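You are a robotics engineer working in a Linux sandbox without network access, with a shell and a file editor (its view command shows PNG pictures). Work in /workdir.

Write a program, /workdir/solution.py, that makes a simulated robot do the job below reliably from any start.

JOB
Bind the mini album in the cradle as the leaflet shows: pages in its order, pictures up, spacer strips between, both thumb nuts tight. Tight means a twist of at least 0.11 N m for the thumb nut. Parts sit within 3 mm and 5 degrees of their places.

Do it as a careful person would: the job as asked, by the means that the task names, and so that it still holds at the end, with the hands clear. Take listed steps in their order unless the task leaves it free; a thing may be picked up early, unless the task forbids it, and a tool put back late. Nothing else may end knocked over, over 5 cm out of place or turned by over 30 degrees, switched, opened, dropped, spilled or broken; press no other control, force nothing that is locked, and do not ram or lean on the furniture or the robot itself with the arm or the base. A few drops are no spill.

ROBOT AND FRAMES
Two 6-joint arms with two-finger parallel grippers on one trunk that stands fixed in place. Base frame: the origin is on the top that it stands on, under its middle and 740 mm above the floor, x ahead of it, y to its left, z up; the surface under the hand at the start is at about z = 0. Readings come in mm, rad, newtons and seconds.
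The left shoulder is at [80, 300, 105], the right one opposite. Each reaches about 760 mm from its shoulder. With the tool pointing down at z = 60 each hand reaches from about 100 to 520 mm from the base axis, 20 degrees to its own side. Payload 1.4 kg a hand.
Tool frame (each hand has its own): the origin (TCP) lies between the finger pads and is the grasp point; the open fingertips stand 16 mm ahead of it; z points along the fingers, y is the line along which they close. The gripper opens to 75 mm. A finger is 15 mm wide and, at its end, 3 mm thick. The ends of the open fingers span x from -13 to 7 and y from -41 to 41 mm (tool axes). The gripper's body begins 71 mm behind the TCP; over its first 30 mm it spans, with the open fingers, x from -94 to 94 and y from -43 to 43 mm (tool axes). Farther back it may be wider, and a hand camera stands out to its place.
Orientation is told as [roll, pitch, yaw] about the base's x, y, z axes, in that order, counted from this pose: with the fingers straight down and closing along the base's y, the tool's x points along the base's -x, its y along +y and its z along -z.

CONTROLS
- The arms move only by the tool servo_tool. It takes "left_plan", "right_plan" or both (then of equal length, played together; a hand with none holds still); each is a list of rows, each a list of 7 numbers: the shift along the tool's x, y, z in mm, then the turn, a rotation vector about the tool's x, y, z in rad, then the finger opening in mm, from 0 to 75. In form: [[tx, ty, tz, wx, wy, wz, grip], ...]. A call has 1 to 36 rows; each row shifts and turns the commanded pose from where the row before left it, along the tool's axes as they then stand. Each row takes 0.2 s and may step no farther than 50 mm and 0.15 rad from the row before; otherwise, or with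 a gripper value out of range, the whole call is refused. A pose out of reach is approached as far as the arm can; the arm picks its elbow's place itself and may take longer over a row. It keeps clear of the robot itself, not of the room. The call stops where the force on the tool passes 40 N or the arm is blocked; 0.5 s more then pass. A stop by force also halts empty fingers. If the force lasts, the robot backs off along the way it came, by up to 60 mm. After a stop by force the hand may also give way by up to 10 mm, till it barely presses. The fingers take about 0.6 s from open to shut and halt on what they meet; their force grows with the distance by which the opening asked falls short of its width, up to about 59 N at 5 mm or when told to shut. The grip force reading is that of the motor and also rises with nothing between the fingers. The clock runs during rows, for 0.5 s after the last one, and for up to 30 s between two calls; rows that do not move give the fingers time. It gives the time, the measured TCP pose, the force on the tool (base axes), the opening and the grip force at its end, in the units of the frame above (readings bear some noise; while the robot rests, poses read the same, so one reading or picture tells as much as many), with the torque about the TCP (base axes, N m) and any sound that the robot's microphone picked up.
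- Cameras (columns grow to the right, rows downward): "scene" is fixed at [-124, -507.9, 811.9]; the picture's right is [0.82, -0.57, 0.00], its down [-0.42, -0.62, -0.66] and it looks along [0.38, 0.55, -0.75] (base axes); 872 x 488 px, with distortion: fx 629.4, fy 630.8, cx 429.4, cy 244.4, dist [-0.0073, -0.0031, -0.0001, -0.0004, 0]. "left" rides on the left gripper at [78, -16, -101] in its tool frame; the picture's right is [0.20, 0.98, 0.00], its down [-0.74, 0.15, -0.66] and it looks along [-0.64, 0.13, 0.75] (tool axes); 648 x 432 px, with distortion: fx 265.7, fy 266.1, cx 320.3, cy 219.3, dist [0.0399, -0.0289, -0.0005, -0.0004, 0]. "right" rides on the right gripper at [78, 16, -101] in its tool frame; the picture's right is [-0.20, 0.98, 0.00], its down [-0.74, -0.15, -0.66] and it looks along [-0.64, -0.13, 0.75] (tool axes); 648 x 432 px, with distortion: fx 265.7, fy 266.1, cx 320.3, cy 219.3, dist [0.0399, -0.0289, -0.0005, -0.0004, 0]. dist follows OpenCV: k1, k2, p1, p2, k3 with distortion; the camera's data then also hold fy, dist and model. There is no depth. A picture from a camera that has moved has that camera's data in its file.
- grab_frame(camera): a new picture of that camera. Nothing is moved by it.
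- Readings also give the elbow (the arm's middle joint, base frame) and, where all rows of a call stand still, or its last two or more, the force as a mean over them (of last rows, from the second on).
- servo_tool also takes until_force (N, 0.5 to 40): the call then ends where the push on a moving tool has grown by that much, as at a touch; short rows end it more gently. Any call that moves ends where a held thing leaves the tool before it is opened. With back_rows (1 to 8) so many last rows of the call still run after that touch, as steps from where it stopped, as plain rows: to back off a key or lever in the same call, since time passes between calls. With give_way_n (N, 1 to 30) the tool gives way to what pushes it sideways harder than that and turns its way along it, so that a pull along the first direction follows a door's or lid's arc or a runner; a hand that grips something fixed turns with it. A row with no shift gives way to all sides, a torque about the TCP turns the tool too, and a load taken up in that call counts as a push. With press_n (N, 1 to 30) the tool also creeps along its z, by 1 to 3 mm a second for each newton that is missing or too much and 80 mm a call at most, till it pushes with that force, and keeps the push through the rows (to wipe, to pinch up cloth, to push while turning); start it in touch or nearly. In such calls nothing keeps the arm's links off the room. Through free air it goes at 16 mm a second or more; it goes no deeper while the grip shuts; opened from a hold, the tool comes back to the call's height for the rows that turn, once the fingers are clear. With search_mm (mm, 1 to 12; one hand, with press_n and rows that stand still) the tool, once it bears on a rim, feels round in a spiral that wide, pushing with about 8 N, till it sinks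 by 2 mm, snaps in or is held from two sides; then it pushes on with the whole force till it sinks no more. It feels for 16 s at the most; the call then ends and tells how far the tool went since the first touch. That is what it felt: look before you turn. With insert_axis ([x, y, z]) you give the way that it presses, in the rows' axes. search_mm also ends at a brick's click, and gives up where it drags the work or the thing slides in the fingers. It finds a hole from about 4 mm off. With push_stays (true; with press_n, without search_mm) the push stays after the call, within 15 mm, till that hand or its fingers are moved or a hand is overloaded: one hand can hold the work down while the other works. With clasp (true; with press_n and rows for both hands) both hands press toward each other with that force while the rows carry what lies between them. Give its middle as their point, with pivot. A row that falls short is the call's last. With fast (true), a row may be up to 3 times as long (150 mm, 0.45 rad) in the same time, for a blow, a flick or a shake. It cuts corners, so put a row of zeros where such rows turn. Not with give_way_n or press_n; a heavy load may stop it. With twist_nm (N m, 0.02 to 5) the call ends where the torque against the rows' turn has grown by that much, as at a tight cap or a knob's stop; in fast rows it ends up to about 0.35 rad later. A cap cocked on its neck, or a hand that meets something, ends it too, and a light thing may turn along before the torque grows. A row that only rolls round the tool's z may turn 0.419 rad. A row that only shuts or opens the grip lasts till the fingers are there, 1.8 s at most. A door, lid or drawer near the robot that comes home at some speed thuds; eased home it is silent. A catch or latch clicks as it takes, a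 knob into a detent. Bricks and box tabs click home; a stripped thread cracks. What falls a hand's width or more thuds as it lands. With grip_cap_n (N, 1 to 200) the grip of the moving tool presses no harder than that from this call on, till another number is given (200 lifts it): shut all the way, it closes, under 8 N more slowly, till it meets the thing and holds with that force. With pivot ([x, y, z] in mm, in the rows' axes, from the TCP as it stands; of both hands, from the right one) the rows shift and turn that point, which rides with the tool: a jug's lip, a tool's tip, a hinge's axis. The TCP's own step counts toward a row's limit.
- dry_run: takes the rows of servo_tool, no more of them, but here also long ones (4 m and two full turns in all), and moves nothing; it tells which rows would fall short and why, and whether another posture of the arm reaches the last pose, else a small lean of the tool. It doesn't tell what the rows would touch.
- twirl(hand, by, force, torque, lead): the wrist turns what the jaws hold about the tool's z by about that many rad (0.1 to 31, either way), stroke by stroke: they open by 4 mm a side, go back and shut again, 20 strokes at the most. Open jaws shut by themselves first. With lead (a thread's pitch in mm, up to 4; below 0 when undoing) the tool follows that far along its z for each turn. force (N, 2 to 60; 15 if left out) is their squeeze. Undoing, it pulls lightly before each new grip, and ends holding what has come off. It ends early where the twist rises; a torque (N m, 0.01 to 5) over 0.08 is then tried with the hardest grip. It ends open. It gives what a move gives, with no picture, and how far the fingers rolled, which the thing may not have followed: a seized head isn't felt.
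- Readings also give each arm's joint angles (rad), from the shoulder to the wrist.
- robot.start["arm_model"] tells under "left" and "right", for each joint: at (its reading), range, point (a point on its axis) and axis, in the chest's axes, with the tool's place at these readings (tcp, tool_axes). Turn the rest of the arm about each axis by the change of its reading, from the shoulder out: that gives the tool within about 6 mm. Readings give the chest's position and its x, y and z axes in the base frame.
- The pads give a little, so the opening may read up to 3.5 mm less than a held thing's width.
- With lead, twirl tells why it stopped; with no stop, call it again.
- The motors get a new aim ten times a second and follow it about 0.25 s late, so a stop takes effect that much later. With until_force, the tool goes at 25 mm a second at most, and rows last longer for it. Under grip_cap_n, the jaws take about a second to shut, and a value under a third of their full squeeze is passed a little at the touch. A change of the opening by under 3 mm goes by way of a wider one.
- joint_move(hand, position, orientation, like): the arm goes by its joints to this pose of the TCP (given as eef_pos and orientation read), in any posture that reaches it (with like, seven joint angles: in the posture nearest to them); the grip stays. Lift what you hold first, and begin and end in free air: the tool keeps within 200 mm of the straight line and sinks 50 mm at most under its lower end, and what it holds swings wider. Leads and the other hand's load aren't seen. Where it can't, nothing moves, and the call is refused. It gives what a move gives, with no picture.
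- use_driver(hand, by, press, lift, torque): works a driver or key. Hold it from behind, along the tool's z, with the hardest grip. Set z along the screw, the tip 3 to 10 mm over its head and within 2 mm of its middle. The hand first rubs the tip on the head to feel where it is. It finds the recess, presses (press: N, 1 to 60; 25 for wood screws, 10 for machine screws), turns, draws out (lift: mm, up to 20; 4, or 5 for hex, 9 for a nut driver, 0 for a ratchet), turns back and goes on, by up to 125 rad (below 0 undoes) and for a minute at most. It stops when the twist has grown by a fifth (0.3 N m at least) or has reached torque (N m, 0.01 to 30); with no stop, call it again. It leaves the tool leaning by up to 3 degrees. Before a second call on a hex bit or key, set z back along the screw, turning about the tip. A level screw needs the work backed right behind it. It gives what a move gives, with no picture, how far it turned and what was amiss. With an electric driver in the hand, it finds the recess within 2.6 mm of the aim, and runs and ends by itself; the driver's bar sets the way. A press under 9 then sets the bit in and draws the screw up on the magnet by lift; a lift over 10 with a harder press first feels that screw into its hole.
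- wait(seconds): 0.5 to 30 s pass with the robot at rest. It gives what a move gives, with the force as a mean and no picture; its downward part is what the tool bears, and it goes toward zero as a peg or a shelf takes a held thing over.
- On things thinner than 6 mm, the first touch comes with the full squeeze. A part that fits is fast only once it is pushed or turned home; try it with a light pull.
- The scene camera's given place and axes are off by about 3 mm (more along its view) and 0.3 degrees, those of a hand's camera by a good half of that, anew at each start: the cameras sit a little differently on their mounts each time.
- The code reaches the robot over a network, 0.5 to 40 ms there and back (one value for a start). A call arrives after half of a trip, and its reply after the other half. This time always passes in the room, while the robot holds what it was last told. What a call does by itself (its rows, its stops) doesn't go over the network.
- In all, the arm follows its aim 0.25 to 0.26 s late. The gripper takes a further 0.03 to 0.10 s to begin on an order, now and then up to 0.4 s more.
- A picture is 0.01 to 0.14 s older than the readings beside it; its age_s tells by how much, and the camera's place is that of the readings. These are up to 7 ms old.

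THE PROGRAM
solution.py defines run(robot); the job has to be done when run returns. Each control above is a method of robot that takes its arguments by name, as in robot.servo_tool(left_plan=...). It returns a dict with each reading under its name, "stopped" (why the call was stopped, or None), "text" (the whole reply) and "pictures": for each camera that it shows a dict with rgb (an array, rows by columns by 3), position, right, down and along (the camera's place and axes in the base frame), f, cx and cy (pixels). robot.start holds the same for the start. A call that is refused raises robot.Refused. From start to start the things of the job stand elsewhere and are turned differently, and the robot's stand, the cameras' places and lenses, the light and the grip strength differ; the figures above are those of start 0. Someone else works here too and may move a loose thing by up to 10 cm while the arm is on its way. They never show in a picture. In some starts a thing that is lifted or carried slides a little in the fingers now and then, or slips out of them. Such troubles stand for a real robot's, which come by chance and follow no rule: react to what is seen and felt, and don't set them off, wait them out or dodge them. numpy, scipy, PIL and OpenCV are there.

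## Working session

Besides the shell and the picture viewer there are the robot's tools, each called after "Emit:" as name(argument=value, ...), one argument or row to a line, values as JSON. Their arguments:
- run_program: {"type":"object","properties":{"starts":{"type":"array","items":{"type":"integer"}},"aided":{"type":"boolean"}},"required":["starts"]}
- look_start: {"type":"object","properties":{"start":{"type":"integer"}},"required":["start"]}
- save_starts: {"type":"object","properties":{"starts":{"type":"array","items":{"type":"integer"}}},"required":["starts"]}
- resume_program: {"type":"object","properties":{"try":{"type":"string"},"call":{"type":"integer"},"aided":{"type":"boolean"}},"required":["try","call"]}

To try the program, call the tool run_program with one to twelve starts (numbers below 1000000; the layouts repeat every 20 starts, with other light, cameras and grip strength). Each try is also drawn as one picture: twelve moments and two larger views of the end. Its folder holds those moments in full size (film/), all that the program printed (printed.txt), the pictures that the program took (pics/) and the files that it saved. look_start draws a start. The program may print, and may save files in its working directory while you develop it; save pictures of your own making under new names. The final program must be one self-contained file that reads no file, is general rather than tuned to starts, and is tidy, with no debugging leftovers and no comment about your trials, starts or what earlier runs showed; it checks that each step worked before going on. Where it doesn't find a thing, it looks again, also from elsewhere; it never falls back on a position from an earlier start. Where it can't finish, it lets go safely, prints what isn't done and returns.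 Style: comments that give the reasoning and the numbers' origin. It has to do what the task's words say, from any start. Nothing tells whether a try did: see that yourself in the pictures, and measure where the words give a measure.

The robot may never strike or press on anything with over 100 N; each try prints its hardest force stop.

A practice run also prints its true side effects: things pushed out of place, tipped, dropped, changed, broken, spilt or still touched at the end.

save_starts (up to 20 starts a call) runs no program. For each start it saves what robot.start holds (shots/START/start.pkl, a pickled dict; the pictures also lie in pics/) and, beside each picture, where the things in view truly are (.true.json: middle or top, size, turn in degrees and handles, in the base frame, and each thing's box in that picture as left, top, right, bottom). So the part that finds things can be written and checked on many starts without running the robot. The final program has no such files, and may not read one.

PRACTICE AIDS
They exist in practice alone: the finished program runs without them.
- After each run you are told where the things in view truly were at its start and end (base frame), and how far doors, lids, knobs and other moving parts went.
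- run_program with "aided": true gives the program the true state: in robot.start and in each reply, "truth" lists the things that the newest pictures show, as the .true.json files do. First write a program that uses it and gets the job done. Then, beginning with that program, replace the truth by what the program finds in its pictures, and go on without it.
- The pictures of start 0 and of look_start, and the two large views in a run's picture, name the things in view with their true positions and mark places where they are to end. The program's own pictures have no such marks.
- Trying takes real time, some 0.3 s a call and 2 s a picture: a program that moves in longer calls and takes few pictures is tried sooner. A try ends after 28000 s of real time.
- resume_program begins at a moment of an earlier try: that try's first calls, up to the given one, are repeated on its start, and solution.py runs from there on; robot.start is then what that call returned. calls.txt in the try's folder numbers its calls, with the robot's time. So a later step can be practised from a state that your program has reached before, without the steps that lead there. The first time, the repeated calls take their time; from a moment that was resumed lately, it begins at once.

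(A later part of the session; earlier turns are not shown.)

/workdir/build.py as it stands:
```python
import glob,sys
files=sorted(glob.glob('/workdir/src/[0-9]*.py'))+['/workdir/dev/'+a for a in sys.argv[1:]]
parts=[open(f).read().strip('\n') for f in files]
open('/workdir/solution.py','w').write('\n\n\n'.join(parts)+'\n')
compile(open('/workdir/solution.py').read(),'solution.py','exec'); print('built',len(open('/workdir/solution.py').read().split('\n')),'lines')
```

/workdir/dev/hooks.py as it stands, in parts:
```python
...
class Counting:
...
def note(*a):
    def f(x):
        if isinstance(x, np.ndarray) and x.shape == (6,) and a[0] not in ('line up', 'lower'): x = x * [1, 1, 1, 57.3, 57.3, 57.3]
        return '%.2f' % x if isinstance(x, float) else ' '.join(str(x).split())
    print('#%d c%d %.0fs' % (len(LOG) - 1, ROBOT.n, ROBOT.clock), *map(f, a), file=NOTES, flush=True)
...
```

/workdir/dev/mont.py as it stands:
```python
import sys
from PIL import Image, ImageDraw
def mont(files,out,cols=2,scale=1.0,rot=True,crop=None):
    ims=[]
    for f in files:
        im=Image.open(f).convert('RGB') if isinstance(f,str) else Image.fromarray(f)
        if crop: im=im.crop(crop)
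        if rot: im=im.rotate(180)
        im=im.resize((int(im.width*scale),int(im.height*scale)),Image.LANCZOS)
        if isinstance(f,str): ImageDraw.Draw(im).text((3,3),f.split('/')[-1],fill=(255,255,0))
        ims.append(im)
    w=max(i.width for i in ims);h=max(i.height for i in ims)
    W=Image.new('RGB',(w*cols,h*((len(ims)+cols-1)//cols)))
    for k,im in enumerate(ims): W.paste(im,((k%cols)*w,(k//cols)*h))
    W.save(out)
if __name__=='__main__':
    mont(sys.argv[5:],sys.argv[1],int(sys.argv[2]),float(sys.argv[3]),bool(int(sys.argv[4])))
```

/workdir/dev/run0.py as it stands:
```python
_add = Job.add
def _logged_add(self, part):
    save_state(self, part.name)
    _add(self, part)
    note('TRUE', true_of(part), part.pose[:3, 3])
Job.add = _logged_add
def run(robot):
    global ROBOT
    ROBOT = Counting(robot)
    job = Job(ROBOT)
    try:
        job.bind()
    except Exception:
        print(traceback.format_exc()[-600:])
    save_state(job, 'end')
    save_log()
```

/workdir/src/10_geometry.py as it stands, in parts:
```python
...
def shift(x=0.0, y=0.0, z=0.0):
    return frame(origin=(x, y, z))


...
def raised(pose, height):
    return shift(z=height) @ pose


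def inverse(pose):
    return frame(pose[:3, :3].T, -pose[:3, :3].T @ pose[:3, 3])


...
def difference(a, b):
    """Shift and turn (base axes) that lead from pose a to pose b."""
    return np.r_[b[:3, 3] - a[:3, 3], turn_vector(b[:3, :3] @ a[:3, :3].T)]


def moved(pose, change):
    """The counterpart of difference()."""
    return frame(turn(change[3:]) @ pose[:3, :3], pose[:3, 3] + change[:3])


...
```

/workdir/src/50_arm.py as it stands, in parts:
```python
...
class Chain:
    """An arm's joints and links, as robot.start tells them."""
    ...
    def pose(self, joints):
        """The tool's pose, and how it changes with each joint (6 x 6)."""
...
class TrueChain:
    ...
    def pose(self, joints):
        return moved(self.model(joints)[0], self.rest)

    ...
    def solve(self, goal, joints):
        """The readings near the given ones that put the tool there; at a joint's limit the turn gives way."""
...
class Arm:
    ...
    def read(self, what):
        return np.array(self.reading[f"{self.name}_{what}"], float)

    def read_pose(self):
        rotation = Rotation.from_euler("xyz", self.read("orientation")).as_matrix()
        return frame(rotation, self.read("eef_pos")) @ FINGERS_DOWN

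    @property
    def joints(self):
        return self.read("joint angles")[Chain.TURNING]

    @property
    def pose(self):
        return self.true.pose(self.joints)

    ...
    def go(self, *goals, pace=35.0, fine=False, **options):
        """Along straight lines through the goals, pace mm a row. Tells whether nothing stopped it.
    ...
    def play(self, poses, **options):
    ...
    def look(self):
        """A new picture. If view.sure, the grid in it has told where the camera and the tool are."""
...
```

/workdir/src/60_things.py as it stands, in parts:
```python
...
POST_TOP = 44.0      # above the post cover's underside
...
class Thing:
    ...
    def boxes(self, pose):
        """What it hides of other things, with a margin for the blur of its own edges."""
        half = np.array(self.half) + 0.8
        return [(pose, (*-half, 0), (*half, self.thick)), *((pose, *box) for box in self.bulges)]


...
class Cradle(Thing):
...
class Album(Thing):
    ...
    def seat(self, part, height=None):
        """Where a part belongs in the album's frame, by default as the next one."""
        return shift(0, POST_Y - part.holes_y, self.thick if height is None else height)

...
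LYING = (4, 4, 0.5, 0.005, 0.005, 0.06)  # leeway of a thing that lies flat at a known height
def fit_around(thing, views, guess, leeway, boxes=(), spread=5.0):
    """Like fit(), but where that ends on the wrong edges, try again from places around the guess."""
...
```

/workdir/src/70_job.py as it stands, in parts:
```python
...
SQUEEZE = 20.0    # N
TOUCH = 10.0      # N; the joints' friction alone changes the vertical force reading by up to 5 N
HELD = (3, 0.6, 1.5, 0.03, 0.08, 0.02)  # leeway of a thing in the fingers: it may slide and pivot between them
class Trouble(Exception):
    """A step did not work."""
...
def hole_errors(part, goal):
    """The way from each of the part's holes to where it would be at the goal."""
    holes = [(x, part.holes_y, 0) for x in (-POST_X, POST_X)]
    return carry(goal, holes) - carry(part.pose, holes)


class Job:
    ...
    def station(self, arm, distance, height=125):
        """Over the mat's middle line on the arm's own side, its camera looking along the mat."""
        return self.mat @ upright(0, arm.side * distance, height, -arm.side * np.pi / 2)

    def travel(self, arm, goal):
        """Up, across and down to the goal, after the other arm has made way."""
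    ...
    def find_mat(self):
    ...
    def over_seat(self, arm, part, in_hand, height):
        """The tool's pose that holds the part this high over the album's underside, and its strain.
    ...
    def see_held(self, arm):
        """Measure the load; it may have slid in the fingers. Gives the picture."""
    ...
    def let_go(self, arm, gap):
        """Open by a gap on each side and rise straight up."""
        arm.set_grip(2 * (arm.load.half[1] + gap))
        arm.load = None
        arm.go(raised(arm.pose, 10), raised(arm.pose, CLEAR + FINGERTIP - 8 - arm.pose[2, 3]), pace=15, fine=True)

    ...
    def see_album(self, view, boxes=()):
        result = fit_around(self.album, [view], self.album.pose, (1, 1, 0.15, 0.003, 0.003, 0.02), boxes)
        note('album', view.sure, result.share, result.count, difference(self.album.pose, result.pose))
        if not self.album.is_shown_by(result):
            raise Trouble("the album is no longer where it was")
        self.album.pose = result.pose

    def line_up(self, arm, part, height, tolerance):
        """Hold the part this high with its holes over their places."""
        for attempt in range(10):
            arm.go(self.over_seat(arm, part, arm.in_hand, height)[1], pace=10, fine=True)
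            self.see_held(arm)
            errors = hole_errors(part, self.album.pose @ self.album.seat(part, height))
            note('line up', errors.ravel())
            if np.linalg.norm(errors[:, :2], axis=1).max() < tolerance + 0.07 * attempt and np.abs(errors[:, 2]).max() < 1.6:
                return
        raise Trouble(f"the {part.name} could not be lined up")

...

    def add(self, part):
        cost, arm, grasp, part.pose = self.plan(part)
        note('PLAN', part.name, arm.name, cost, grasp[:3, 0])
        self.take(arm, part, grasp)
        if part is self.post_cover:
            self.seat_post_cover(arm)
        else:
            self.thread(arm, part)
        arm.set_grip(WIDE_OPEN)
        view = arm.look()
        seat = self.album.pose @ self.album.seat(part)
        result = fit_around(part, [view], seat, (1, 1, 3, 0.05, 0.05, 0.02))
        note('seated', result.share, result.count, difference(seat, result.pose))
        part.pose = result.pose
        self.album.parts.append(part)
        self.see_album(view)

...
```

```bash
cd /workdir; cat > dev/friction0.py <<'E'
def run(robot):
    global ROBOT
    ROBOT = Counting(robot)
    job = Job(ROBOT)
    job.find_mat()
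    out = []
    for arm in (job.right, job.left):
        for d in (280, 20):
            job.travel(arm, job.station(arm, d, 95))
            arm.look()
            q0, c0 = arm.joints, arm.command.copy()
            T0 = arm.chain.pose(q0)[0]
            for k, a in enumerate([4, 8, 12, 16, 20, 24, 20, 16, 12, 8, 4, 0, -4, -8, -12, -8, -4, 0, 4, 8, 12, 16, -8, 16, 0]):
                signs = np.array([1, 1, -1, 1, 1, 1])
                T = arm.chain.pose(q0 + signs * a * 1e-3)[0]
                arm.play([moved(c0, difference(T0, T))])
                cam = None
                if d == 20 and arm is job.right:
                    cam = arm.look().pose @ inverse(arm.mount)
                out.append((arm.name, d, a, (arm.joints - q0) * signs, arm.joints, arm.read_pose(), cam, arm.read('contact_force'), arm.chain.__dict__))
    pickle.dump(out, open('fr.pkl', 'wb'))
E
python build.py hooks.py friction0.py
```

```text
built 1399 lines
```

Emit:
run_program(
  starts=[0,4],
  aided=true,
)

```text
start 0: the program ran to its end; ended at 89 s after 137 calls; force stops 0; side effects: none; picture: runs/009_start0/film.png
truly, at the start (base frame, mm): binding cradle middle [230.0, 20.0, 23.0], turned -90.0 degrees; post cover middle [225.0, -295.0, 42.0], turned -90.0 degrees; spacer strip middle [182.0, -145.0, 22.0], turned -89.0 degrees; album page middle [335.0, 181.0, 23.0], turned -87.0 degrees; spacer strip middle [236.0, -145.0, 22.0], turned -92.0 degrees; album page middle [225.0, 331.0, 23.0], turned -89.0 degrees; spacer strip middle [290.0, -145.0, 22.0], turned -90.0 degrees; album page middle [335.0, 331.0, 23.0], turned -91.0 degrees; spacer strip middle [344.0, -145.0, 22.0], turned -88.0 degrees; album page middle [225.0, 181.0, 23.0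], turned -93.0 degrees; spacer strip middle [398.0, -145.0, 22.0], turned -91.0 degrees; patterned cover middle [335.0, -295.0, 22.0], turned -92.0 degrees; thumb nut middle [360.0, 55.0, 14.0], turned 90.0 degrees; thumb nut middle [351.0, -30.0, 14.0], turned -4.0 degrees; drying rest middle [280.0, 335.0, 14.0], turned -90.0 degrees; drying rest middle [280.0, -295.0, 14.0], turned -90.0 degrees
truly, at the end (base frame, mm): binding cradle middle [230.0, 20.0, 23.0], turned -90.0 degrees; post cover middle [225.0, -295.0, 42.0], turned -90.0 degrees; spacer strip middle [182.0, -145.0, 22.0], turned -89.0 degrees; album page middle [335.0, 181.0, 23.0], turned -87.0 degrees; spacer strip middle [236.0, -145.0, 22.0], turned -92.0 degrees; album page middle [225.0, 331.0, 23.0], turned -89.0 degrees; spacer strip middle [290.0, -145.0, 22.0], turned -90.0 degrees; album page middle [335.0, 331.0, 23.0], turned -91.0 degrees; spacer strip middle [344.0, -145.0, 22.0], turned -88.0 degrees; album page middle [225.0, 181.0, 23.0], turned -93.0 degrees; spacer strip middle [398.0, -145.0, 22.0], turned -91.0 degrees; patterned cover middle [335.0, -295.0, 22.0], turned -92.0 degrees; thumb nut middle [360.0, 55.0, 14.0], turned 90.0 degrees; thumb nut middle [351.0, -30.0, 14.0], turned -4.0 degrees; project board middle [290.0, 20.0, 4.0], turned -90.0 degrees; drying rest middle [280.0, -295.0, 14.0], turned -90.0 degrees

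start 4: the program ran to its end; ended at 93 s after 137 calls; force stops 0; side effects: none; picture: runs/009_start4/film.png
truly, at the start (base frame, mm): binding cradle middle [280.0, 70.0, 23.0], turned -90.0 degrees; post cover middle [275.0, -245.0, 42.0], turned -90.0 degrees; spacer strip middle [232.0, -95.0, 22.0], turned -89.0 degrees; album page middle [385.0, 231.0, 23.0], turned -87.0 degrees; spacer strip middle [286.0, -95.0, 22.0], turned -92.0 degrees; album page middle [275.0, 381.0, 23.0], turned -89.0 degrees; spacer strip middle [340.0, -95.0, 22.0], turned -90.0 degrees; album page middle [385.0, 381.0, 23.0], turned -91.0 degrees; spacer strip middle [394.0, -95.0, 22.0], turned -88.0 degrees; album page middle [275.0, 231.0, 23.0], turned -93.0 degrees; spacer strip middle [448.0, -95.0, 22.0], turned -91.0 degrees; patterned cover middle [385.0, -245.0, 22.0], turned -92.0 degrees; thumb nut middle [410.0, 105.0, 14.0], turned 90.0 degrees; thumb nut middle [391.0, 34.0, 14.0], turned -76.0 degrees; drying rest middle [330.0, -245.0, 14.0], turned -90.0 degrees; drying rest middle [330.0, 235.0, 14.0], turned -90.0 degrees
truly, at the end (base frame, mm): binding cradle middle [280.0, 70.0, 23.0], turned -90.0 degrees; post cover middle [275.0, -245.0, 42.0], turned -90.0 degrees; spacer strip middle [232.0, -95.0, 22.0], turned -89.0 degrees; album page middle [385.0, 231.0, 23.0], turned -87.0 degrees; spacer strip middle [286.0, -95.0, 22.0], turned -92.0 degrees; album page middle [275.0, 381.0, 23.0], turned -89.0 degrees; spacer strip middle [340.0, -95.0, 22.0], turned -90.0 degrees; album page middle [385.0, 381.0, 23.0], turned -91.0 degrees; spacer strip middle [394.0, -95.0, 22.0], turned -88.0 degrees; album page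 middle [275.0, 231.0, 23.0], turned -93.0 degrees; spacer strip middle [448.0, -95.0, 22.0], turned -91.0 degrees; patterned cover middle [385.0, -245.0, 22.0], turned -92.0 degrees; thumb nut middle [410.0, 105.0, 14.0], turned 90.0 degrees; thumb nut middle [391.0, 34.0, 14.0], turned -76.0 degrees; project board middle [340.0, 70.0, 4.0], turned -90.0 degrees; drying rest middle [330.0, -245.0, 14.0], turned -90.0 degrees
```

```bash
cd /workdir/dev; python - <<'E'
from lib import *
for s in (0,4):
    out=pickle.load(open(f'/workdir/runs/009_start{s}/fr.pkl','rb'))
    for g in range(4):
        rows=out[g*25:(g+1)*25]
        a=np.array([r[2] for r in rows]); dq=np.array([r[3] for r in rows])*1e3
        lag=a[:,None]-dq
        up=lag[[3,4,5,20,21]].mean(0); dn=lag[[11,12,13,14]].mean(0)
        print(s,rows[0][:2],'band',np.round((up-dn)/2,1),'centre',np.round((up+dn)/2,1),'jump',np.round((lag[23]-lag[22])/2,1))
        if s==0 and g==1:
            ch=Chain.__new__(Chain); ch.__dict__=rows[0][8]
            for r,l in zip(rows,lag):
                T,J=ch.pose(r[4]); T0=ch.pose(rows[0][4])[0]
                dtrue=difference(rows[0][6],r[6]); dread=difference(T0,T)
                print('   ',r[2],np.round(r[3]*1e3).astype(int),'true-read',np.round((dtrue-dread)*[1,1,1,1e3,1e3,1e3],1), 'F',r[7])
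E
```

```text
0 ('right', 280) band [3.2 2.1 1.3 3.5 5.7 8. ] centre [ 0.8 -1.4 -3.3 -0.3  1.5  7.8] jump [1.5 2.5 2.  2.5 2.5 4.5]
0 ('right', 20) band [2.  4.4 2.5 4.7 5.1 5.9] centre [ -3.6  -8.1 -13.5 -10.3  -1.3  -9.9] jump [2.5 3.  0.  1.5 4.  4.5]
    4 [ 7 12 18 12  5 11] true-read [0. 0. 0. 0. 0. 0.] F [-5.9 -7.1 -3.2]
    8 [ 9 12 20 14  5 11] true-read [-0.1 -0.5 -0.8 -3.4  2.2 -0.5] F [-0.2 -2.2 -1. ]
    12 [14 14 21 17 10 14] true-read [-0.2 -0.3 -0.4 -2.3  2.2  0.5] F [-1.6 -1.7  0.7]
    16 [18 18 23 21 14 23] true-read [-0.1 -0.1 -0.3 -0.   1.6  0.5] F [-3.  -5.2 -2.6]
    20 [23 25 30 24 17 23] true-read [-0.1 -0.3 -0.3 -1.2  1.4 -0.4] F [-3.9 -6.1 -2.5]
    24 [25 23 30 24 17 26] true-read [-0.4 -0.1 -1.  -2.9  2.6  0.8] F [-1.  -3.6 -1.1]
    20 [25 23 30 24 17 25] true-read [-0.4 -0.  -1.  -2.9  2.5 -0.2] F [-1.  -3.2 -0.1]
    16 [21 23 30 23 16 25] true-read [-1.6  0.6 -0.9 -4.3  2.2  3.9] F [0.1 1.7 0. ]
    12 [18 23 25 24 17 25] true-read [-2.2  1.4 -0.9 -2.4  2.1  6. ] F [-1.2 -0.1 -2.2]
    8 [12 21 25 21 12 23] true-read [-2.1  1.1 -1.1 -4.4  2.4  5.4] F [2.9 5.8 1.2]
    4 [11 19 26 23 12 21] true-read [-1.4  1.  -1.1 -3.1  1.4  4.1] F [-1.4 -1.6 -2.6]
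    0 [ 4 11 16 14  5 14] true-read [-1.9  0.4 -0.8 -6.4  1.5  5.6] F [4. 6. 2.]
    -4 [ 4 11 16 14  5 14] true-read [-1.4  0.5 -0.8 -5.2  0.8  4.7] F [-1.9 -0.6 -2.2]
    -8 [-3  2  2  3 -4  7] true-read [-1.3  0.1 -0.7 -7.2  1.   5.3] F [1.9 2.6 0.4]
    -12 [-7  2  6  5 -4  4] true-read [-1.6  0.4 -1.2 -7.1  0.9  6.4] F [-0.3  0.6 -2.4]
    -8 [-5  4  6  5 -4  4] true-read [-1.   0.  -0.4 -5.2 -0.5  4.4] F [-1.8 -2.6 -2.8]
    -4 [-3  4  7  5 -2  4] true-read [-0.6 -0.2 -0.3 -3.8  1.   2.3] F [-2.6 -4.1 -3.2]
    0 [ 0  5 11  5 -2  5] true-read [-0.1 -0.7 -0.2 -4.3  1.5  1.3] F [1.6 0.9 1.8]
    4 [ 7 11 20 14  3  7] true-read [-0.5 -0.1 -0.4 -2.6  1.   0.8] F [-4.9 -7.7 -2.2]
    8 [11 11 18 12  3 11] true-read [ 0.5 -0.7 -0.3 -2.9  1.5  0.5] F [3.8 4.6 2.1]
    12 [12 19 30 23  9 18] true-read [-0.4  0.1 -0.6 -0.8  2.8  2. ] F [-3.9 -6.2 -2.3]
    16 [18 21 30 24 12 18] true-read [-0.3 -0.3 -0.8 -2.9  2.8  0.4] F [-2.1 -5.9 -2.5]
    -8 [-3  5  9  5 -4  4] true-read [-2.1  0.4 -0.7 -7.8  1.8  6.8] F [ 1.6  4.9 -0.8]
    16 [16 23 33 26 12 19] true-read [-0.5 -0.1 -0.3 -1.5  2.3  1. ] F [-2.8 -5.5 -1.2]
    0 [ 4 14 23 17  3 11] true-read [-1.4  0.3 -1.4 -7.6  1.7  4.9] F [ 1.8  4.4 -0.2]
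0 ('left', 280) band [2.2 3.2 3.2 5.4 5.6 6.3] centre [-4.3  5.2  6.   4.9 -2.9  2.5] jump [2.5 4.  3.  4.  5.  5. ]
0 ('left', 20) band [1.7 4.  2.6 3.4 5.2 5.2] centre [ 1.9 -1.2  2.2 -1.8 -1.6 -4. ] jump [2.5 6.  6.  5.5 6.  5. ]
4 ('right', 280) band [0.6 4.  3.  4.4 6.  5.2] centre [-3.4  4.2  4.2  5.6 -5.5  3. ] jump [3.5 4.  6.  7.  8.  5. ]
4 ('right', 20) band [1.8 5.4 8.2 5.7 6.6 4.3] centre [ -1.   -8.6 -14.6 -11.3  -0.4  -1.7] jump [ 1.5  2.  -3.   1.   5.   3. ]
4 ('left', 280) band [1.2 2.  0.8 3.7 4.2 4.9] centre [2.  4.2 3.  3.5 4.7 6.9] jump [2.5 5.  4.  4.  4.  3.5]
4 ('left', 20) band [2.2 4.5 3.1 3.3 3.4 6.2] centre [ -2.  -14.7  -8.7  -4.5   1.4  -7. ] jump [2.5 5.  6.  5.  3.  5. ]
```

```bash
cd /workdir; cat > dev/friction0.py <<'E'
def run(robot):
    global ROBOT
    ROBOT = Counting(robot)
    job = Job(ROBOT)
    job.find_mat()
    arm = job.right
    job.travel(arm, job.station(arm, 20, 110))
    p0 = arm.read_pose()[:3, 3]; q0 = arm.joints
    def show(tag):
        note(tag, arm.read_pose()[:3, 3] - p0, np.round((arm.joints - q0) * 1e3).astype(int), arm.read('contact_force'))
    show('arrived')
    for k in range(3):
        arm.reading = ROBOT.wait(seconds=0.5); show('wait')
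    for k in range(6):
        arm.play([arm.command]); show('zero')
    note(arm.reading['text'])
    for k in range(3):
        arm.play([arm.command] * 4); show('zero4')
    for k in range(10):
        arm.play([raised(arm.command, -1)]); show('down1')
    for k in range(5):
        arm.play([raised(arm.command, -1), raised(arm.command, -2), raised(arm.command, -3)]); show('down3')
    for k in range(5):
        arm.play([raised(arm.command, 3)] * 3); show('up3+2')
    for k in range(8):
        arm.play([shift(x=1) @ arm.command]); show('x1')
    for k in range(8):
        arm.play([shift(x=-1) @ arm.command] * 3); show('x-1+2')
E
python build.py hooks.py friction0.py
```

```text
built 1406 lines
```

Emit:
run_program(
  starts=[0],
  aided=true,
)

```text
start 0: the program ran to its end; ended at 48 s after 52 calls; force stops 0; side effects: none; picture: runs/010_start0/film.png
truly, at the start (base frame, mm): binding cradle middle [230.0, 20.0, 23.0], turned -90.0 degrees; post cover middle [225.0, -295.0, 42.0], turned -90.0 degrees; spacer strip middle [182.0, -145.0, 22.0], turned -89.0 degrees; album page middle [335.0, 181.0, 23.0], turned -87.0 degrees; spacer strip middle [236.0, -145.0, 22.0], turned -92.0 degrees; album page middle [225.0, 331.0, 23.0], turned -89.0 degrees; spacer strip middle [290.0, -145.0, 22.0], turned -90.0 degrees; album page middle [335.0, 331.0, 23.0], turned -91.0 degrees; spacer strip middle [344.0, -145.0, 22.0], turned -88.0 degrees; album page middle [225.0, 181.0, 23.0], turned -93.0 degrees; spacer strip middle [398.0, -145.0, 22.0], turned -91.0 degrees; patterned cover middle [335.0, -295.0, 22.0], turned -92.0 degrees; thumb nut middle [360.0, 55.0, 14.0], turned 90.0 degrees; thumb nut middle [351.0,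 -30.0, 14.0], turned -4.0 degrees; drying rest middle [280.0, 335.0, 14.0], turned -90.0 degrees; drying rest middle [280.0, -295.0, 14.0], turned -90.0 degrees
truly, at the end (base frame, mm): binding cradle middle [230.0, 20.0, 23.0], turned -90.0 degrees; post cover middle [225.0, -295.0, 42.0], turned -90.0 degrees; spacer strip middle [182.0, -145.0, 22.0], turned -89.0 degrees; album page middle [335.0, 181.0, 23.0], turned -87.0 degrees; spacer strip middle [236.0, -145.0, 22.0], turned -92.0 degrees; album page middle [225.0, 331.0, 23.0], turned -89.0 degrees; spacer strip middle [290.0, -145.0, 22.0], turned -90.0 degrees; album page middle [335.0, 331.0, 23.0], turned -91.0 degrees; spacer strip middle [344.0, -145.0, 22.0], turned -88.0 degrees; album page middle [225.0, 181.0, 23.0], turned -93.0 degrees; spacer strip middle [398.0, -145.0, 22.0], turned -91.0 degrees; patterned cover middle [335.0, -295.0, 22.0], turned -92.0 degrees; thumb nut middle [360.0, 55.0, 14.0], turned 90.0 degrees; thumb nut middle [351.0, -30.0, 14.0], turned -4.0 degrees; project board middle [290.0, 20.0, 4.0], turned -90.0 degrees; drying rest middle [280.0, 335.0, 14.0], turned -90.0 degrees
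```

```bash
cd /workdir; cut -d' ' -f4- runs/010_start0/notes.txt | cut -c1-700
```

```text
arrived [0. 0. 0.] [0. 0. 0. 0. 0. 0.] [-6.2 -7.3 -2.8]
wait [0.1 0. 0.1] [0. 0. 0. 0. 0. 0.] [-3.6 -5.7 -2.5]
wait [0.1 0. 0.1] [ 0. 0. -2. 0. 0. 0.] [-3.7 -5.1 -2.8]
wait [0.2 0. 0.1] [ 0. 0. -2. 0. 0. 0.] [-4. -4.8 -2.6]
zero [0.2 0.1 0.1] [ 0. 0. -2. 0. 0. 0.] [-3.2 -4.7 -2.1]
zero [0.2 0.1 0.1] [ 0. 0. -2. 0. 0. 0.] [-3.7 -4.5 -1.9]
zero [0.2 0.1 0.1] [ 0. 0. -2. 0. 0. 0.] [-2.8 -4.5 -0.9]
zero [0.2 0.1 0.1] [ 0. 0. -2. 0. 0. 0.] [-3.2 -4. -1.4]
zero [0.2 0.1 0.1] [ 0. 2. -2. 0. 0. 0.] [-2.6 -3.9 -1.3]
zero [0.2 0.1 0.1] [ 0. 2. -2. 0. 0. 0.] [-2.7 -3.9 -1.3]
clock: 11.3 left_eef_pos: [399.5, 297.4, 109.6] left_orientation: [-0.005, -0.009, 0.005] left_contact_force: [-0.4, 0.3, 0.4] left_mean force: [0.28, 0.06, 0.21] left_moment: [0.0, -0.01, -0.02] left_opening: 75.0 left_finger_force: 0.1 left_joint angles: [0.005, 0.426, 0.0, 1.365, 1.342, 1.566, 0.009] left_elbow: [189.8, 296.5, 347.1] right_eef_pos: [295.2, -9.4, 120.7] right_orientation: [0.04, 0.014, 1.549] right_contact_force: [-2.7, -3.9, -1.3] right_mean force: [-2.85, -3.91, -1.56] right_moment: [-0.01, -0.04, -0.07] right_opening: 75.0 right_finger_force: 0.0 right_joint angles: [0.946, 0.599, 0.0, 1.066, 1.511, 1.545, -0.602] right_elbow: [160.2, -162.3, 324.4] right joints allow a
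zero4 [0.2 0.2 0.1] [ 0. 2. -2. 0. 0. 0.] [-2.4 -2.8 -1.8]
zero4 [0.3 0.2 0.1] [ 0. 2. -2. 0. 0. 0.] [-1.7 -3.6 -1.5]
zero4 [0.3 0.2 0.1] [ 0. 2. -2. 0. 0. 0.] [-1.7 -2.9 -0.8]
down1 [ 0. -0.2 -0.4] [0. 0. 2. 0. 0. 0.] [0.4 1. 1. ]
down1 [ 0. -0.1 -0.5] [0. 2. 0. 0. 0. 0.] [-1.6 -1.2 -0.4]
down1 [-0.3 -0.3 -2.6] [ 0. 0. 11. -286.5 0. 0. ] [3.5 4.2 2.3]
down1 [-0.4 -0.4 -2.8] [ 0. 0. 12. -286.5 0. 0. ] [0.9 0.4 0.9]
down1 [-0.6 -0.9 -4.9] [ 0. 0. 23. -802.2 0. 0. ] [4.3 5.8 3. ]
down1 [-0.5 -0.6 -6. ] [ 0. 0. 25. -974.1 0. 0. ] [1.3 2.9 1.7]
down1 [-0.6 -0.5 -6.5] [ 0. 0. 28. -1088.7 0. 0. ] [2.8 2.9 0.9]
down1 [-0.7 -0.8 -8.6] [ 0. 0. 37. -1489.8 0. 0. ] [-0.6 -0.2 0. ]
down1 [-0.4 -0.7 -9.6] [ 0. -2. 42. -1776.3 0. 0. ] [2.3 2.8 2.5]
down1 [-0.4 -0.7 -9.6] [ 0. -2. 42. -1776.3 0. 0. ] [2.9 3.7 2.1]
down3 [ -0.8 -1. -13.3] [ 0. -4. 61. -2693.1 0. 0. ] [3.2 4.8 2.1]
down3 [ -1. -0.9 -16.5] [ 0. -5. 77. -3495.3 0. 0. ] [1.2 0.7 0.6]
down3 [ -1. -1.2 -19.1] [ 0. -7. 89. -4068.3 0. 0. ] [5. 8. 2.6]
down3 [ -1. -0.9 -22.5] [ 0. -7. 103. -4870.5 0. 0. ] [3.6 4.9 2.3]
down3 [ -1. -1. -25.4] [ 0. -7. 115. -5558.1 0. 0. ] [3.6 4.8 1.3]
up3+2 [ -0.5 0. -22.8] [ 0. -9. 105. -5157. 0. 0.] [-1.3 -2.2 -2.3]
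up3+2 [ -0.2 0.2 -19. ] [ 0. -9. 89. -4469.4 0. 0. ] [-2.8 -2.7 -2.5]
up3+2 [ -0.2 0.1 -15.7] [ 0. -9. 77. -3781.8 0. 0. ] [-1.8 -3. -2.1]
up3+2 [ -0.5 -0.1 -12.8] [ 0. -7. 63. -2979.6 0. 0. ] [-2.5 -2.5 -2. ]
up3+2 [ 0. 0. -9.4] [ 0. -7. 47. -2349.3 0. 0. ] [-3.4 -4.5 -2.2]
x1 [ 0.7 -0.1 -10. ] [ -2. -5. 47. -2349.3 0. -114.6] [0.6 0.7 0.3]
x1 [ 1.3 -0.4 -9.6] [ -4. -4. 46. -2292. 0. -229.2] [-3.7 -3.9 -1.8]
x1 [ 1.9 -0.4 -9.2] [ -5. -2. 40. -2177.4 0. -229.2] [-4.3 -4.5 -2.3]
x1 [ 3.4 -0.5 -9.8] [ -7. 0. 37. -2062.8 0. -401.1] [-5.6 -5.7 -2.9]
x1 [ 3.9 -0.7 -10.2] [ -9. 2. 37. -2062.8 0. -515.7] [-3.6 -3.2 -1.5]
x1 [ 5.1 0.1 -9.5] [ -11. 7. 26. -1890.9 0. -515.7] [-3.4 -5.5 -2.1]
x1 [ 6.5 -0.2 -9.5] [ -14. 12. 18. -1661.7 0. -802.2] [-5.8 -6.9 -3.7]
x1 [ 8. 0. -9.9] [ -16. 16. 14. -1661.7 0. -802.2] [-4.1 -5.5 -2.3]
x-1+2 [ 7.5 -0.4 -10.3] [ -14. 14. 19. -1661.7 0. -802.2] [1.1 3.1 0.9]
x-1+2 [ 6.3 -0.3 -10.4] [ -12. 14. 21. -1661.7 0. -802.2] [3. 3.8 1.3]
x-1+2 [ 5.1 -0.8 -11.2] [ -11. 12. 26. -1776.3 0. -802.2] [3.9 4.5 2. ]
x-1+2 [ 4.2 -1.2 -11. ] [ -11. 9. 32. -1776.3 0. -802.2] [4.1 3.9 1.4]
x-1+2 [ 3.1 -1.6 -11.4] [ -9. 7. 37. -1890.9 0. -802.2] [2.3 3.1 0. ]
x-1+2 [ 2. -1.1 -10.9] [ -5. 3. 40. -1948.2 0. -802.2] [3.8 4.7 0.9]
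x-1+2 [ 1.7 -1.3 -10.8] [ -5. 2. 42. -1948.2 0. -802.2] [3.6 5. 1.6]
x-1+2 [ 0.5 -1. -10.9] [ -2. 0. 44. -1948.2 0. -687.6] [4.1 4.3 0.9]
```

```bash
cd /workdir; python - <<'E'
p='src/50_arm.py'; s=open(p).read()
s=s.replace('''    def joints(self):
        return self.read("joint angles")[Chain.TURNING]
''','''    def joints(self):
        """The angles read in steps of 0.1 degrees, or 0.7 mm at the tool; the tool's pose reads finer."""
        joints = self.read("joint angles")[Chain.TURNING]
        pose, slope = self.chain.pose(joints)
        return joints + np.linalg.solve(slope, difference(pose, self.read_pose())).clip(-0.01, 0.01)
''')
open(p,'w').write(s)
p='src/70_job.py'; s=open(p).read()
a=s.index("    def line_up("); b=s.index("    def add(")
s=s[:a]+'''    def guide_down(self, arm, part, rim, end):
        """Lower the part to the height `end` over the album's underside, lined up as it passes the height `rim`.

        A joint that reverses first stands still for 3 mm, which bends the path. So the part is lined
        up while it sinks, a picture to each step. A post's tip finds a hole from 1.4 mm off.
        """
        for step in range(25):
            self.see_held(arm)
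            errors = hole_errors(part, self.album.pose @ self.album.seat(part, 0))
            aside, heights = np.linalg.norm(errors[:, :2], axis=1).max(), -errors[:, 2]
            pressing = arm.read("contact_force")[2] > TOUCH
            note('guide', errors.ravel(), pressing)
            if heights.max() < end + (4 if pressing else 1):
                return
            if heights.max() < rim - 2:
                if pressing:
                    break
                aim = max(end, heights.mean() - 12)
            elif pressing or (heights.min() < rim + 0.5 and aside > 1.2):
                aim = rim + 4
            elif aside < 0.55 + 0.02 * step and heights.max() < rim + 3.5:
                aim = max(end, rim - 5)
            else:
                aim = max(rim + 1.5, heights.mean() - 3)
            arm.go(self.over_seat(arm, part, arm.in_hand, aim)[1], pace=3, fine=True, until_force=TOUCH)
        raise Trouble(f"the {part.name} caught on its way down")

    def seat_post_cover(self, arm):
        part = self.post_cover
        aside = self.over_seat(arm, part, arm.in_hand, 35)[1]
        self.travel(arm, shift(*self.album.pose[:2, 1] * -60) @ aside)
        view = self.see_held(arm)
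        result = fit_around(self.cradle, [view], self.cradle.pose, LYING, part.boxes(part.pose))
        note('cradle', result.share, result.count, difference(self.cradle.pose, result.pose))
        self.album.pose = result.pose @ inverse(self.cradle.pose) @ self.album.pose
        self.cradle.pose = result.pose
        arm.go(aside, self.over_seat(arm, part, arm.in_hand, 12)[1], pace=20)
        self.guide_down(arm, part, Cradle.height - Cradle.ledge, -2.5)
        self.let_go(arm, 4)

    def thread(self, arm, part):
        aside = self.over_seat(arm, part, arm.in_hand, POST_TOP + 16)[1]
        self.travel(arm, shift(*self.album.pose[:2, 1] * -65) @ aside)
        self.see_album(self.see_held(arm), part.boxes(part.pose))
        arm.go(aside, self.over_seat(arm, part, arm.in_hand, POST_TOP + 7)[1], pace=20)
        is_strip = isinstance(part, Strip)
        self.guide_down(arm, part, POST_TOP, self.album.thick + (5 if is_strip else 2))
        self.let_go(arm, 2.5 if is_strip else 4)

'''+s[b:]
s=s.replace("TOUCH = 10.0 ","TOUCH = 8.0  ")
open(p,'w').write(s)
E
sed -i "s/('line up', 'lower')/('guide',)/" dev/hooks.py
python build.py hooks.py run0.py
```

```text
built 1398 lines
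```

Emit:
run_program(
  starts=[0],
  aided=true,
)

```text
start 0: the program ran to its end; ended at 47 s after 29 calls; force stops 0; side effects: none; picture: runs/011_start0/film.png
truly, at the start (base frame, mm): binding cradle middle [230.0, 20.0, 23.0], turned -90.0 degrees; post cover middle [225.0, -295.0, 42.0], turned -90.0 degrees; spacer strip middle [182.0, -145.0, 22.0], turned -89.0 degrees; album page middle [335.0, 181.0, 23.0], turned -87.0 degrees; spacer strip middle [236.0, -145.0, 22.0], turned -92.0 degrees; album page middle [225.0, 331.0, 23.0], turned -89.0 degrees; spacer strip middle [290.0, -145.0, 22.0], turned -90.0 degrees; album page middle [335.0, 331.0, 23.0], turned -91.0 degrees; spacer strip middle [344.0, -145.0, 22.0], turned -88.0 degrees; album page middle [225.0, 181.0, 23.0], turned -93.0 degrees; spacer strip middle [398.0, -145.0, 22.0], turned -91.0 degrees; patterned cover middle [335.0, -295.0, 22.0], turned -92.0 degrees; thumb nut middle [360.0, 55.0, 14.0], turned 90.0 degrees; thumb nut middle [351.0, -30.0, 14.0], turned -4.0 degrees; drying rest middle [280.0, 335.0, 14.0], turned -90.0 degrees; drying rest middle [280.0, -295.0, 14.0], turned -90.0 degrees
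truly, at the end (base frame, mm): binding cradle middle [230.0, 20.0, 23.0], turned -90.0 degrees; post cover middle [118.0, -21.0, 9.0], turned -88.0 degrees; spacer strip middle [182.0, -145.0, 22.0], turned -89.0 degrees; album page middle [335.0, 181.0, 23.0], turned -87.0 degrees; spacer strip middle [236.0, -145.0, 22.0], turned -92.0 degrees; album page middle [225.0, 331.0, 23.0], turned -89.0 degrees; spacer strip middle [290.0, -145.0, 22.0], turned -90.0 degrees; album page middle [335.0, 331.0, 23.0], turned -91.0 degrees; spacer strip middle [344.0, -145.0, 22.0], turned -88.0 degrees; album page middle [225.0, 181.0, 23.0], turned -93.0 degrees; spacer strip middle [398.0, -145.0, 22.0], turned -91.0 degrees; patterned cover middle [335.0, -295.0, 22.0], turned -92.0 degrees; thumb nut middle [360.0, 55.0, 14.0], turned 90.0 degrees; thumb nut middle [351.0, -30.0, 14.0], turned -4.0 degrees; drying rest middle [280.0, 335.0, 14.0], turned -90.0 degrees; project board middle [290.0, 20.0, 4.0], turned -90.0 degrees
 ~~~~^^^^^^^^^^^^
  File "solution.py", line 1295, in add
    self.seat_post_cover(arm)
    ~~~~~~~~~~~~~~~~~~~~^^^^^
  File "solution.py", line 1271, in seat_post_cover
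    self.travel(arm, shift(*self.album.pose[:2, 1] * -60) @ aside)
    ~~~~~~~~~~~^^^^^^^^^^^^^^^^^^^^^^^^^^^^^^^^^^^^^^^^^^^^^^^^^^^
  File "solution.py", line 1092, in travel
    raise Trouble(f"the {arm.name} arm was stopped on its way: {arm.reading['stopped']}")
<run_path>.Trouble: the right arm was stopped on its way: stopped in row 17 (right hand): the held thing left the tool; the commanded pose is now the measured one
```

```bash
cd /workdir; grep -v "held\|lying" runs/011_start0/notes.txt | cut -c1-200 | head -120
```

```text
#10 c20 30s ('red', 'green', 'yellow', 'blue') []
#10 c20 30s album option 89.83 0.00
#10 c20 30s album option -90.17 0.00
#10 c20 30s STATE 20 post cover
#10 c20 30s PLAN post cover right 0.00 [ 1. -0. 0.]
#12 c25 40s grasp error [ 0.98 -0.1 -0.49]
#12 c26 42s shut 59.60 17.0
#13 c29 47s STATE 29 end
```

```bash
cd /workdir; cat runs/011_start0/notes.txt | tail -7 | cut -c1-220; tail -8 runs/011_start0/calls.txt; ls runs/011_start0/film; python - <<'E'
from PIL import Image
im=Image.open('/workdir/runs/011_start0/film.png'); print(im.size)
E
```

```text
#11 c23 36s lying post cover True 0.95 294 [-0.22 0.14 -0.14 0.01 -0.11 -0.08]
#12 c25 40s lying post cover True 0.88 282 [-0.06 0. -0.17 -0.02 -0.09 0.01]
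#12 c25 40s grasp error [ 0.98 -0.1 -0.49]
#12 c26 42s shut 59.60 17.0
#13 c28 43s held post cover True 0.94 240 [-0.13 0.01 -0.55 0.44 -0.12 0.05] 59.60 [ 0.7 -1.2 -2.1]
#13 c29 47s STOP servo_tool stopped in row 17 (right hand): the held thing left the tool; the commanded pose is now the measured one
#13 c29 47s STATE 29 end
22 36.4 s servo_tool
23 36.4 s grab_frame
24 39.9 s servo_tool
25 39.9 s grab_frame
26 41.9 s servo_tool
27 43.3 s servo_tool
28 43.3 s grab_frame
29 47.2 s servo_tool
00_0s.png
01_6s.png
02_6s.png
03_13s.png
04_29s.png
05_29s.png
06_35s.png
07_35s.png
08_42s.png
09_47s.png
10_47s.png
11_47s.png
(1280, 1000)
```

View /workdir/runs/011_start0/film.png

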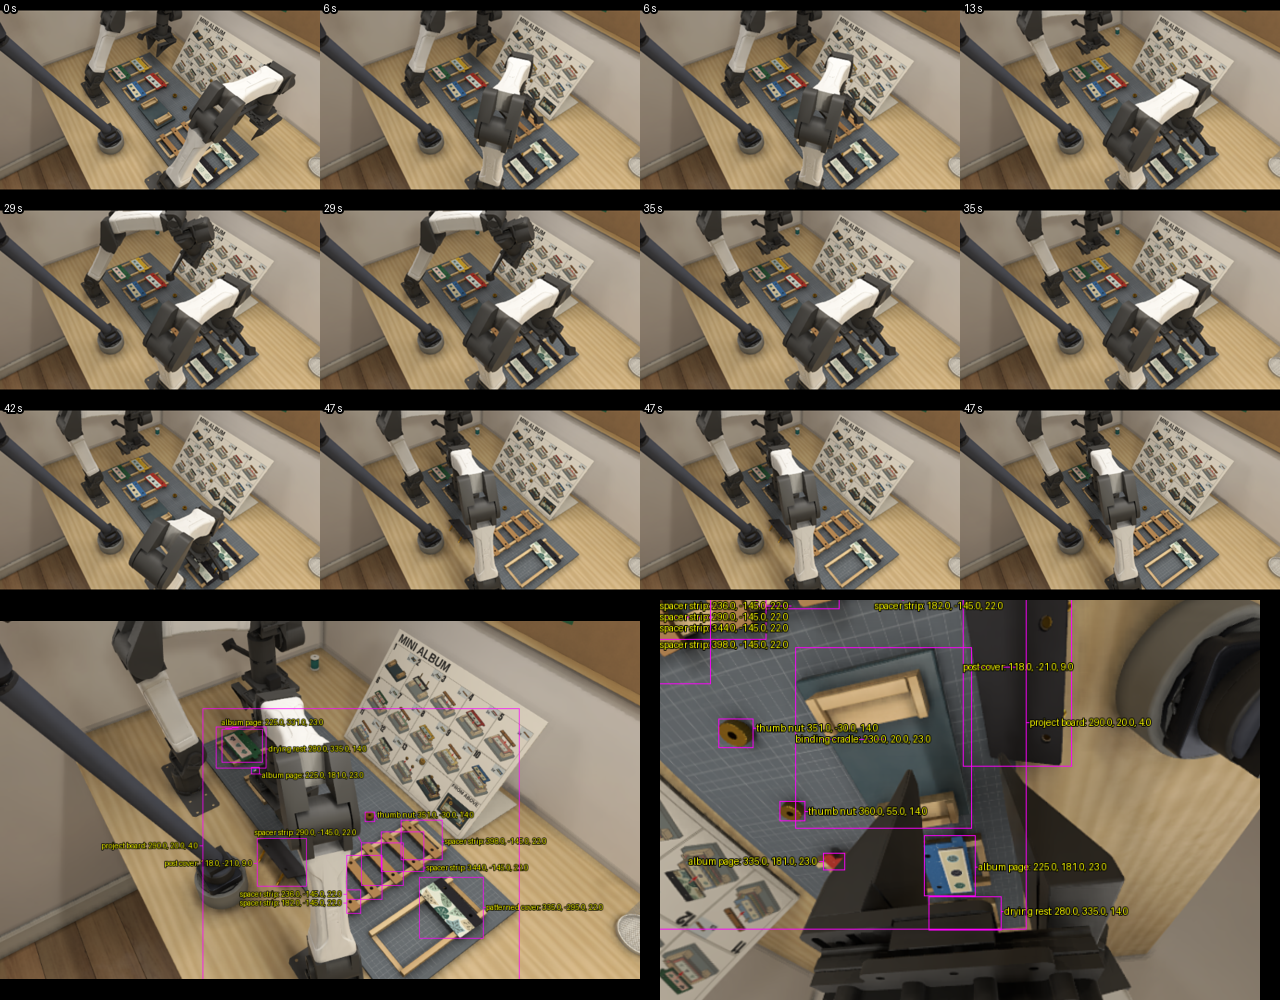

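Emit:
run_program(
  starts=[2,6],
  aided=true,
)

```text
start 2: the program ran to its end; ended at 49 s after 31 calls; force stops 0; side effects: none; picture: runs/012_start2/film.png
truly, at the start (base frame, mm): binding cradle middle [230.0, -80.0, 23.0], turned -90.0 degrees; post cover middle [225.0, -395.0, 42.0], turned -90.0 degrees; spacer strip middle [182.0, -245.0, 22.0], turned -89.0 degrees; album page middle [335.0, 81.0, 23.0], turned -87.0 degrees; spacer strip middle [236.0, -245.0, 22.0], turned -92.0 degrees; album page middle [225.0, 231.0, 23.0], turned -89.0 degrees; spacer strip middle [290.0, -245.0, 22.0], turned -90.0 degrees; album page middle [335.0, 231.0, 23.0], turned -91.0 degrees; spacer strip middle [344.0, -245.0, 22.0], turned -88.0 degrees; album page middle [225.0, 81.0, 23.0], turned -93.0 degrees; spacer strip middle [398.0, -245.0, 22.0], turned -91.0 degrees; patterned cover middle [335.0, -395.0, 22.0], turned -92.0 degrees; thumb nut middle [351.0, -28.0, 14.0], turned 14.0 degrees; thumb nut middle [367.0, -130.0, 14.0], turned -36.0 degrees; drying rest middle [290.0, -245.0, 14.0], turned -90.0 degrees; drying rest middle [280.0, 235.0, 14.0], turned -90.0 degrees
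truly, at the end (base frame, mm): binding cradle middle [230.0, -80.0, 23.0], turned -90.0 degrees; post cover middle [162.0, -78.0, 43.0], turned -90.0 degrees; spacer strip middle [182.0, -245.0, 22.0], turned -89.0 degrees; album page middle [335.0, 81.0, 23.0], turned -87.0 degrees; spacer strip middle [236.0, -245.0, 22.0], turned -92.0 degrees; album page middle [225.0, 231.0, 23.0], turned -89.0 degrees; spacer strip middle [290.0, -245.0, 22.0], turned -90.0 degrees; album page middle [335.0, 231.0, 23.0], turned -91.0 degrees; spacer strip middle [344.0, -245.0, 22.0], turned -88.0 degrees; album page middle [225.0, 81.0, 23.0], turned -93.0 degrees; thumb nut middle [351.0, -28.0, 14.0], turned 14.0 degrees; thumb nut middle [367.0, -130.0, 14.0], turned -36.0 degrees; drying rest middle [280.0, 235.0, 14.0], turned -90.0 degrees; project board middle [290.0, -80.0, 4.0], turned -90.0 degrees; drying rest middle [280.0, 85.0, 14.0], turned -90.0 degrees; drying rest middle [290.0, -245.0, 14.0], turned -90.0 degrees
 ~~~~^^^^^^^^^^^^
  File "solution.py", line 1295, in add
    self.seat_post_cover(arm)
    ~~~~~~~~~~~~~~~~~~~~^^^^^
  File "solution.py", line 1271, in seat_post_cover
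    self.travel(arm, shift(*self.album.pose[:2, 1] * -60) @ aside)
    ~~~~~~~~~~~^^^^^^^^^^^^^^^^^^^^^^^^^^^^^^^^^^^^^^^^^^^^^^^^^^^
  File "solution.py", line 1092, in travel
    raise Trouble(f"the {arm.name} arm was stopped on its way: {arm.reading['stopped']}")
<run_path>.Trouble: the right arm was stopped on its way: stopped in row 17 (right hand): the held thing left the tool; the commanded pose is now the measured one

start 6: the program ran to its end; ended at 348 s after 411 calls; force stops 0; side effects: none; picture: runs/012_start6/film.png
truly, at the start (base frame, mm): binding cradle middle [230.0, 20.0, 23.0], turned -90.0 degrees; post cover middle [225.0, -295.0, 42.0], turned -90.0 degrees; spacer strip middle [182.0, -145.0, 22.0], turned -89.0 degrees; album page middle [335.0, 181.0, 23.0], turned -87.0 degrees; spacer strip middle [236.0, -145.0, 22.0], turned -92.0 degrees; album page middle [225.0, 331.0, 23.0], turned -89.0 degrees; spacer strip middle [290.0, -145.0, 22.0], turned -90.0 degrees; album page middle [335.0, 331.0, 23.0], turned -91.0 degrees; spacer strip middle [344.0, -145.0, 22.0], turned -88.0 degrees; album page middle [225.0, 181.0, 23.0], turned -93.0 degrees; spacer strip middle [398.0, -145.0, 22.0], turned -91.0 degrees; patterned cover middle [335.0, -295.0, 22.0], turned -92.0 degrees; thumb nut middle [360.0, 55.0, 14.0], turned 90.0 degrees; thumb nut middle [365.0, 3.0, 14.0], turned -169.0 degrees; drying rest middle [280.0, -295.0, 14.0], turned -90.0 degrees; drying rest middle [280.0, 335.0, 14.0], turned -90.0 degrees
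truly, at the end (base frame, mm): binding cradle middle [230.0, 20.0, 23.0], turned -90.0 degrees; post cover middle [229.0, 20.0, 54.0], turned -90.0 degrees; album page middle [229.0, 16.0, 42.0], turned -90.0 degrees; spacer strip middle [248.0, 21.0, 37.0], turned -90.0 degrees; album page middle [229.0, 15.0, 48.0], turned -90.0 degrees; spacer strip middle [248.0, 19.0, 56.0], turned -90.0 degrees; album page middle [229.0, 16.0, 54.0], turned -90.0 degrees; spacer strip middle [249.0, 21.0, 43.0], turned -90.0 degrees; album page middle [229.0, 16.0, 61.0], turned -90.0 degrees; spacer strip middle [248.0, 21.0, 63.0], turned -90.0 degrees; patterned cover middle [335.0, -295.0, 22.0], turned -92.0 degrees; thumb nut middle [360.0, 55.0, 14.0], turned 90.0 degrees; thumb nut middle [365.0, 3.0, 14.0], turned -169.0 degrees; project board middle [290.0, 20.0, 4.0], turned -90.0 degrees; drying rest middle [280.0, 335.0, 14.0], turned -90.0 degrees; drying rest middle [280.0, 185.0, 14.0], turned -90.0 degrees
Traceback (most recent call last):
  File "solution.py", line 1393, in run
    job.bind()
    ~~~~~~~~^^
  File "solution.py", line 1315, in bind
    self.add(strip)
    ~~~~~~~~^^^^^^^
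  File "solution.py", line 1385, in _logged_add
    _add(self, part)
    ~~~~^^^^^^^^^^^^
  File "solution.py", line 1305, in add
    self.see_album(view)
    ~~~~~~~~~~~~~~^^^^^^
  File "solution.py", line 1238, in see_album
    raise Trouble("the album is no longer where it was")
<run_path>.Trouble: the album is no longer where it was
```

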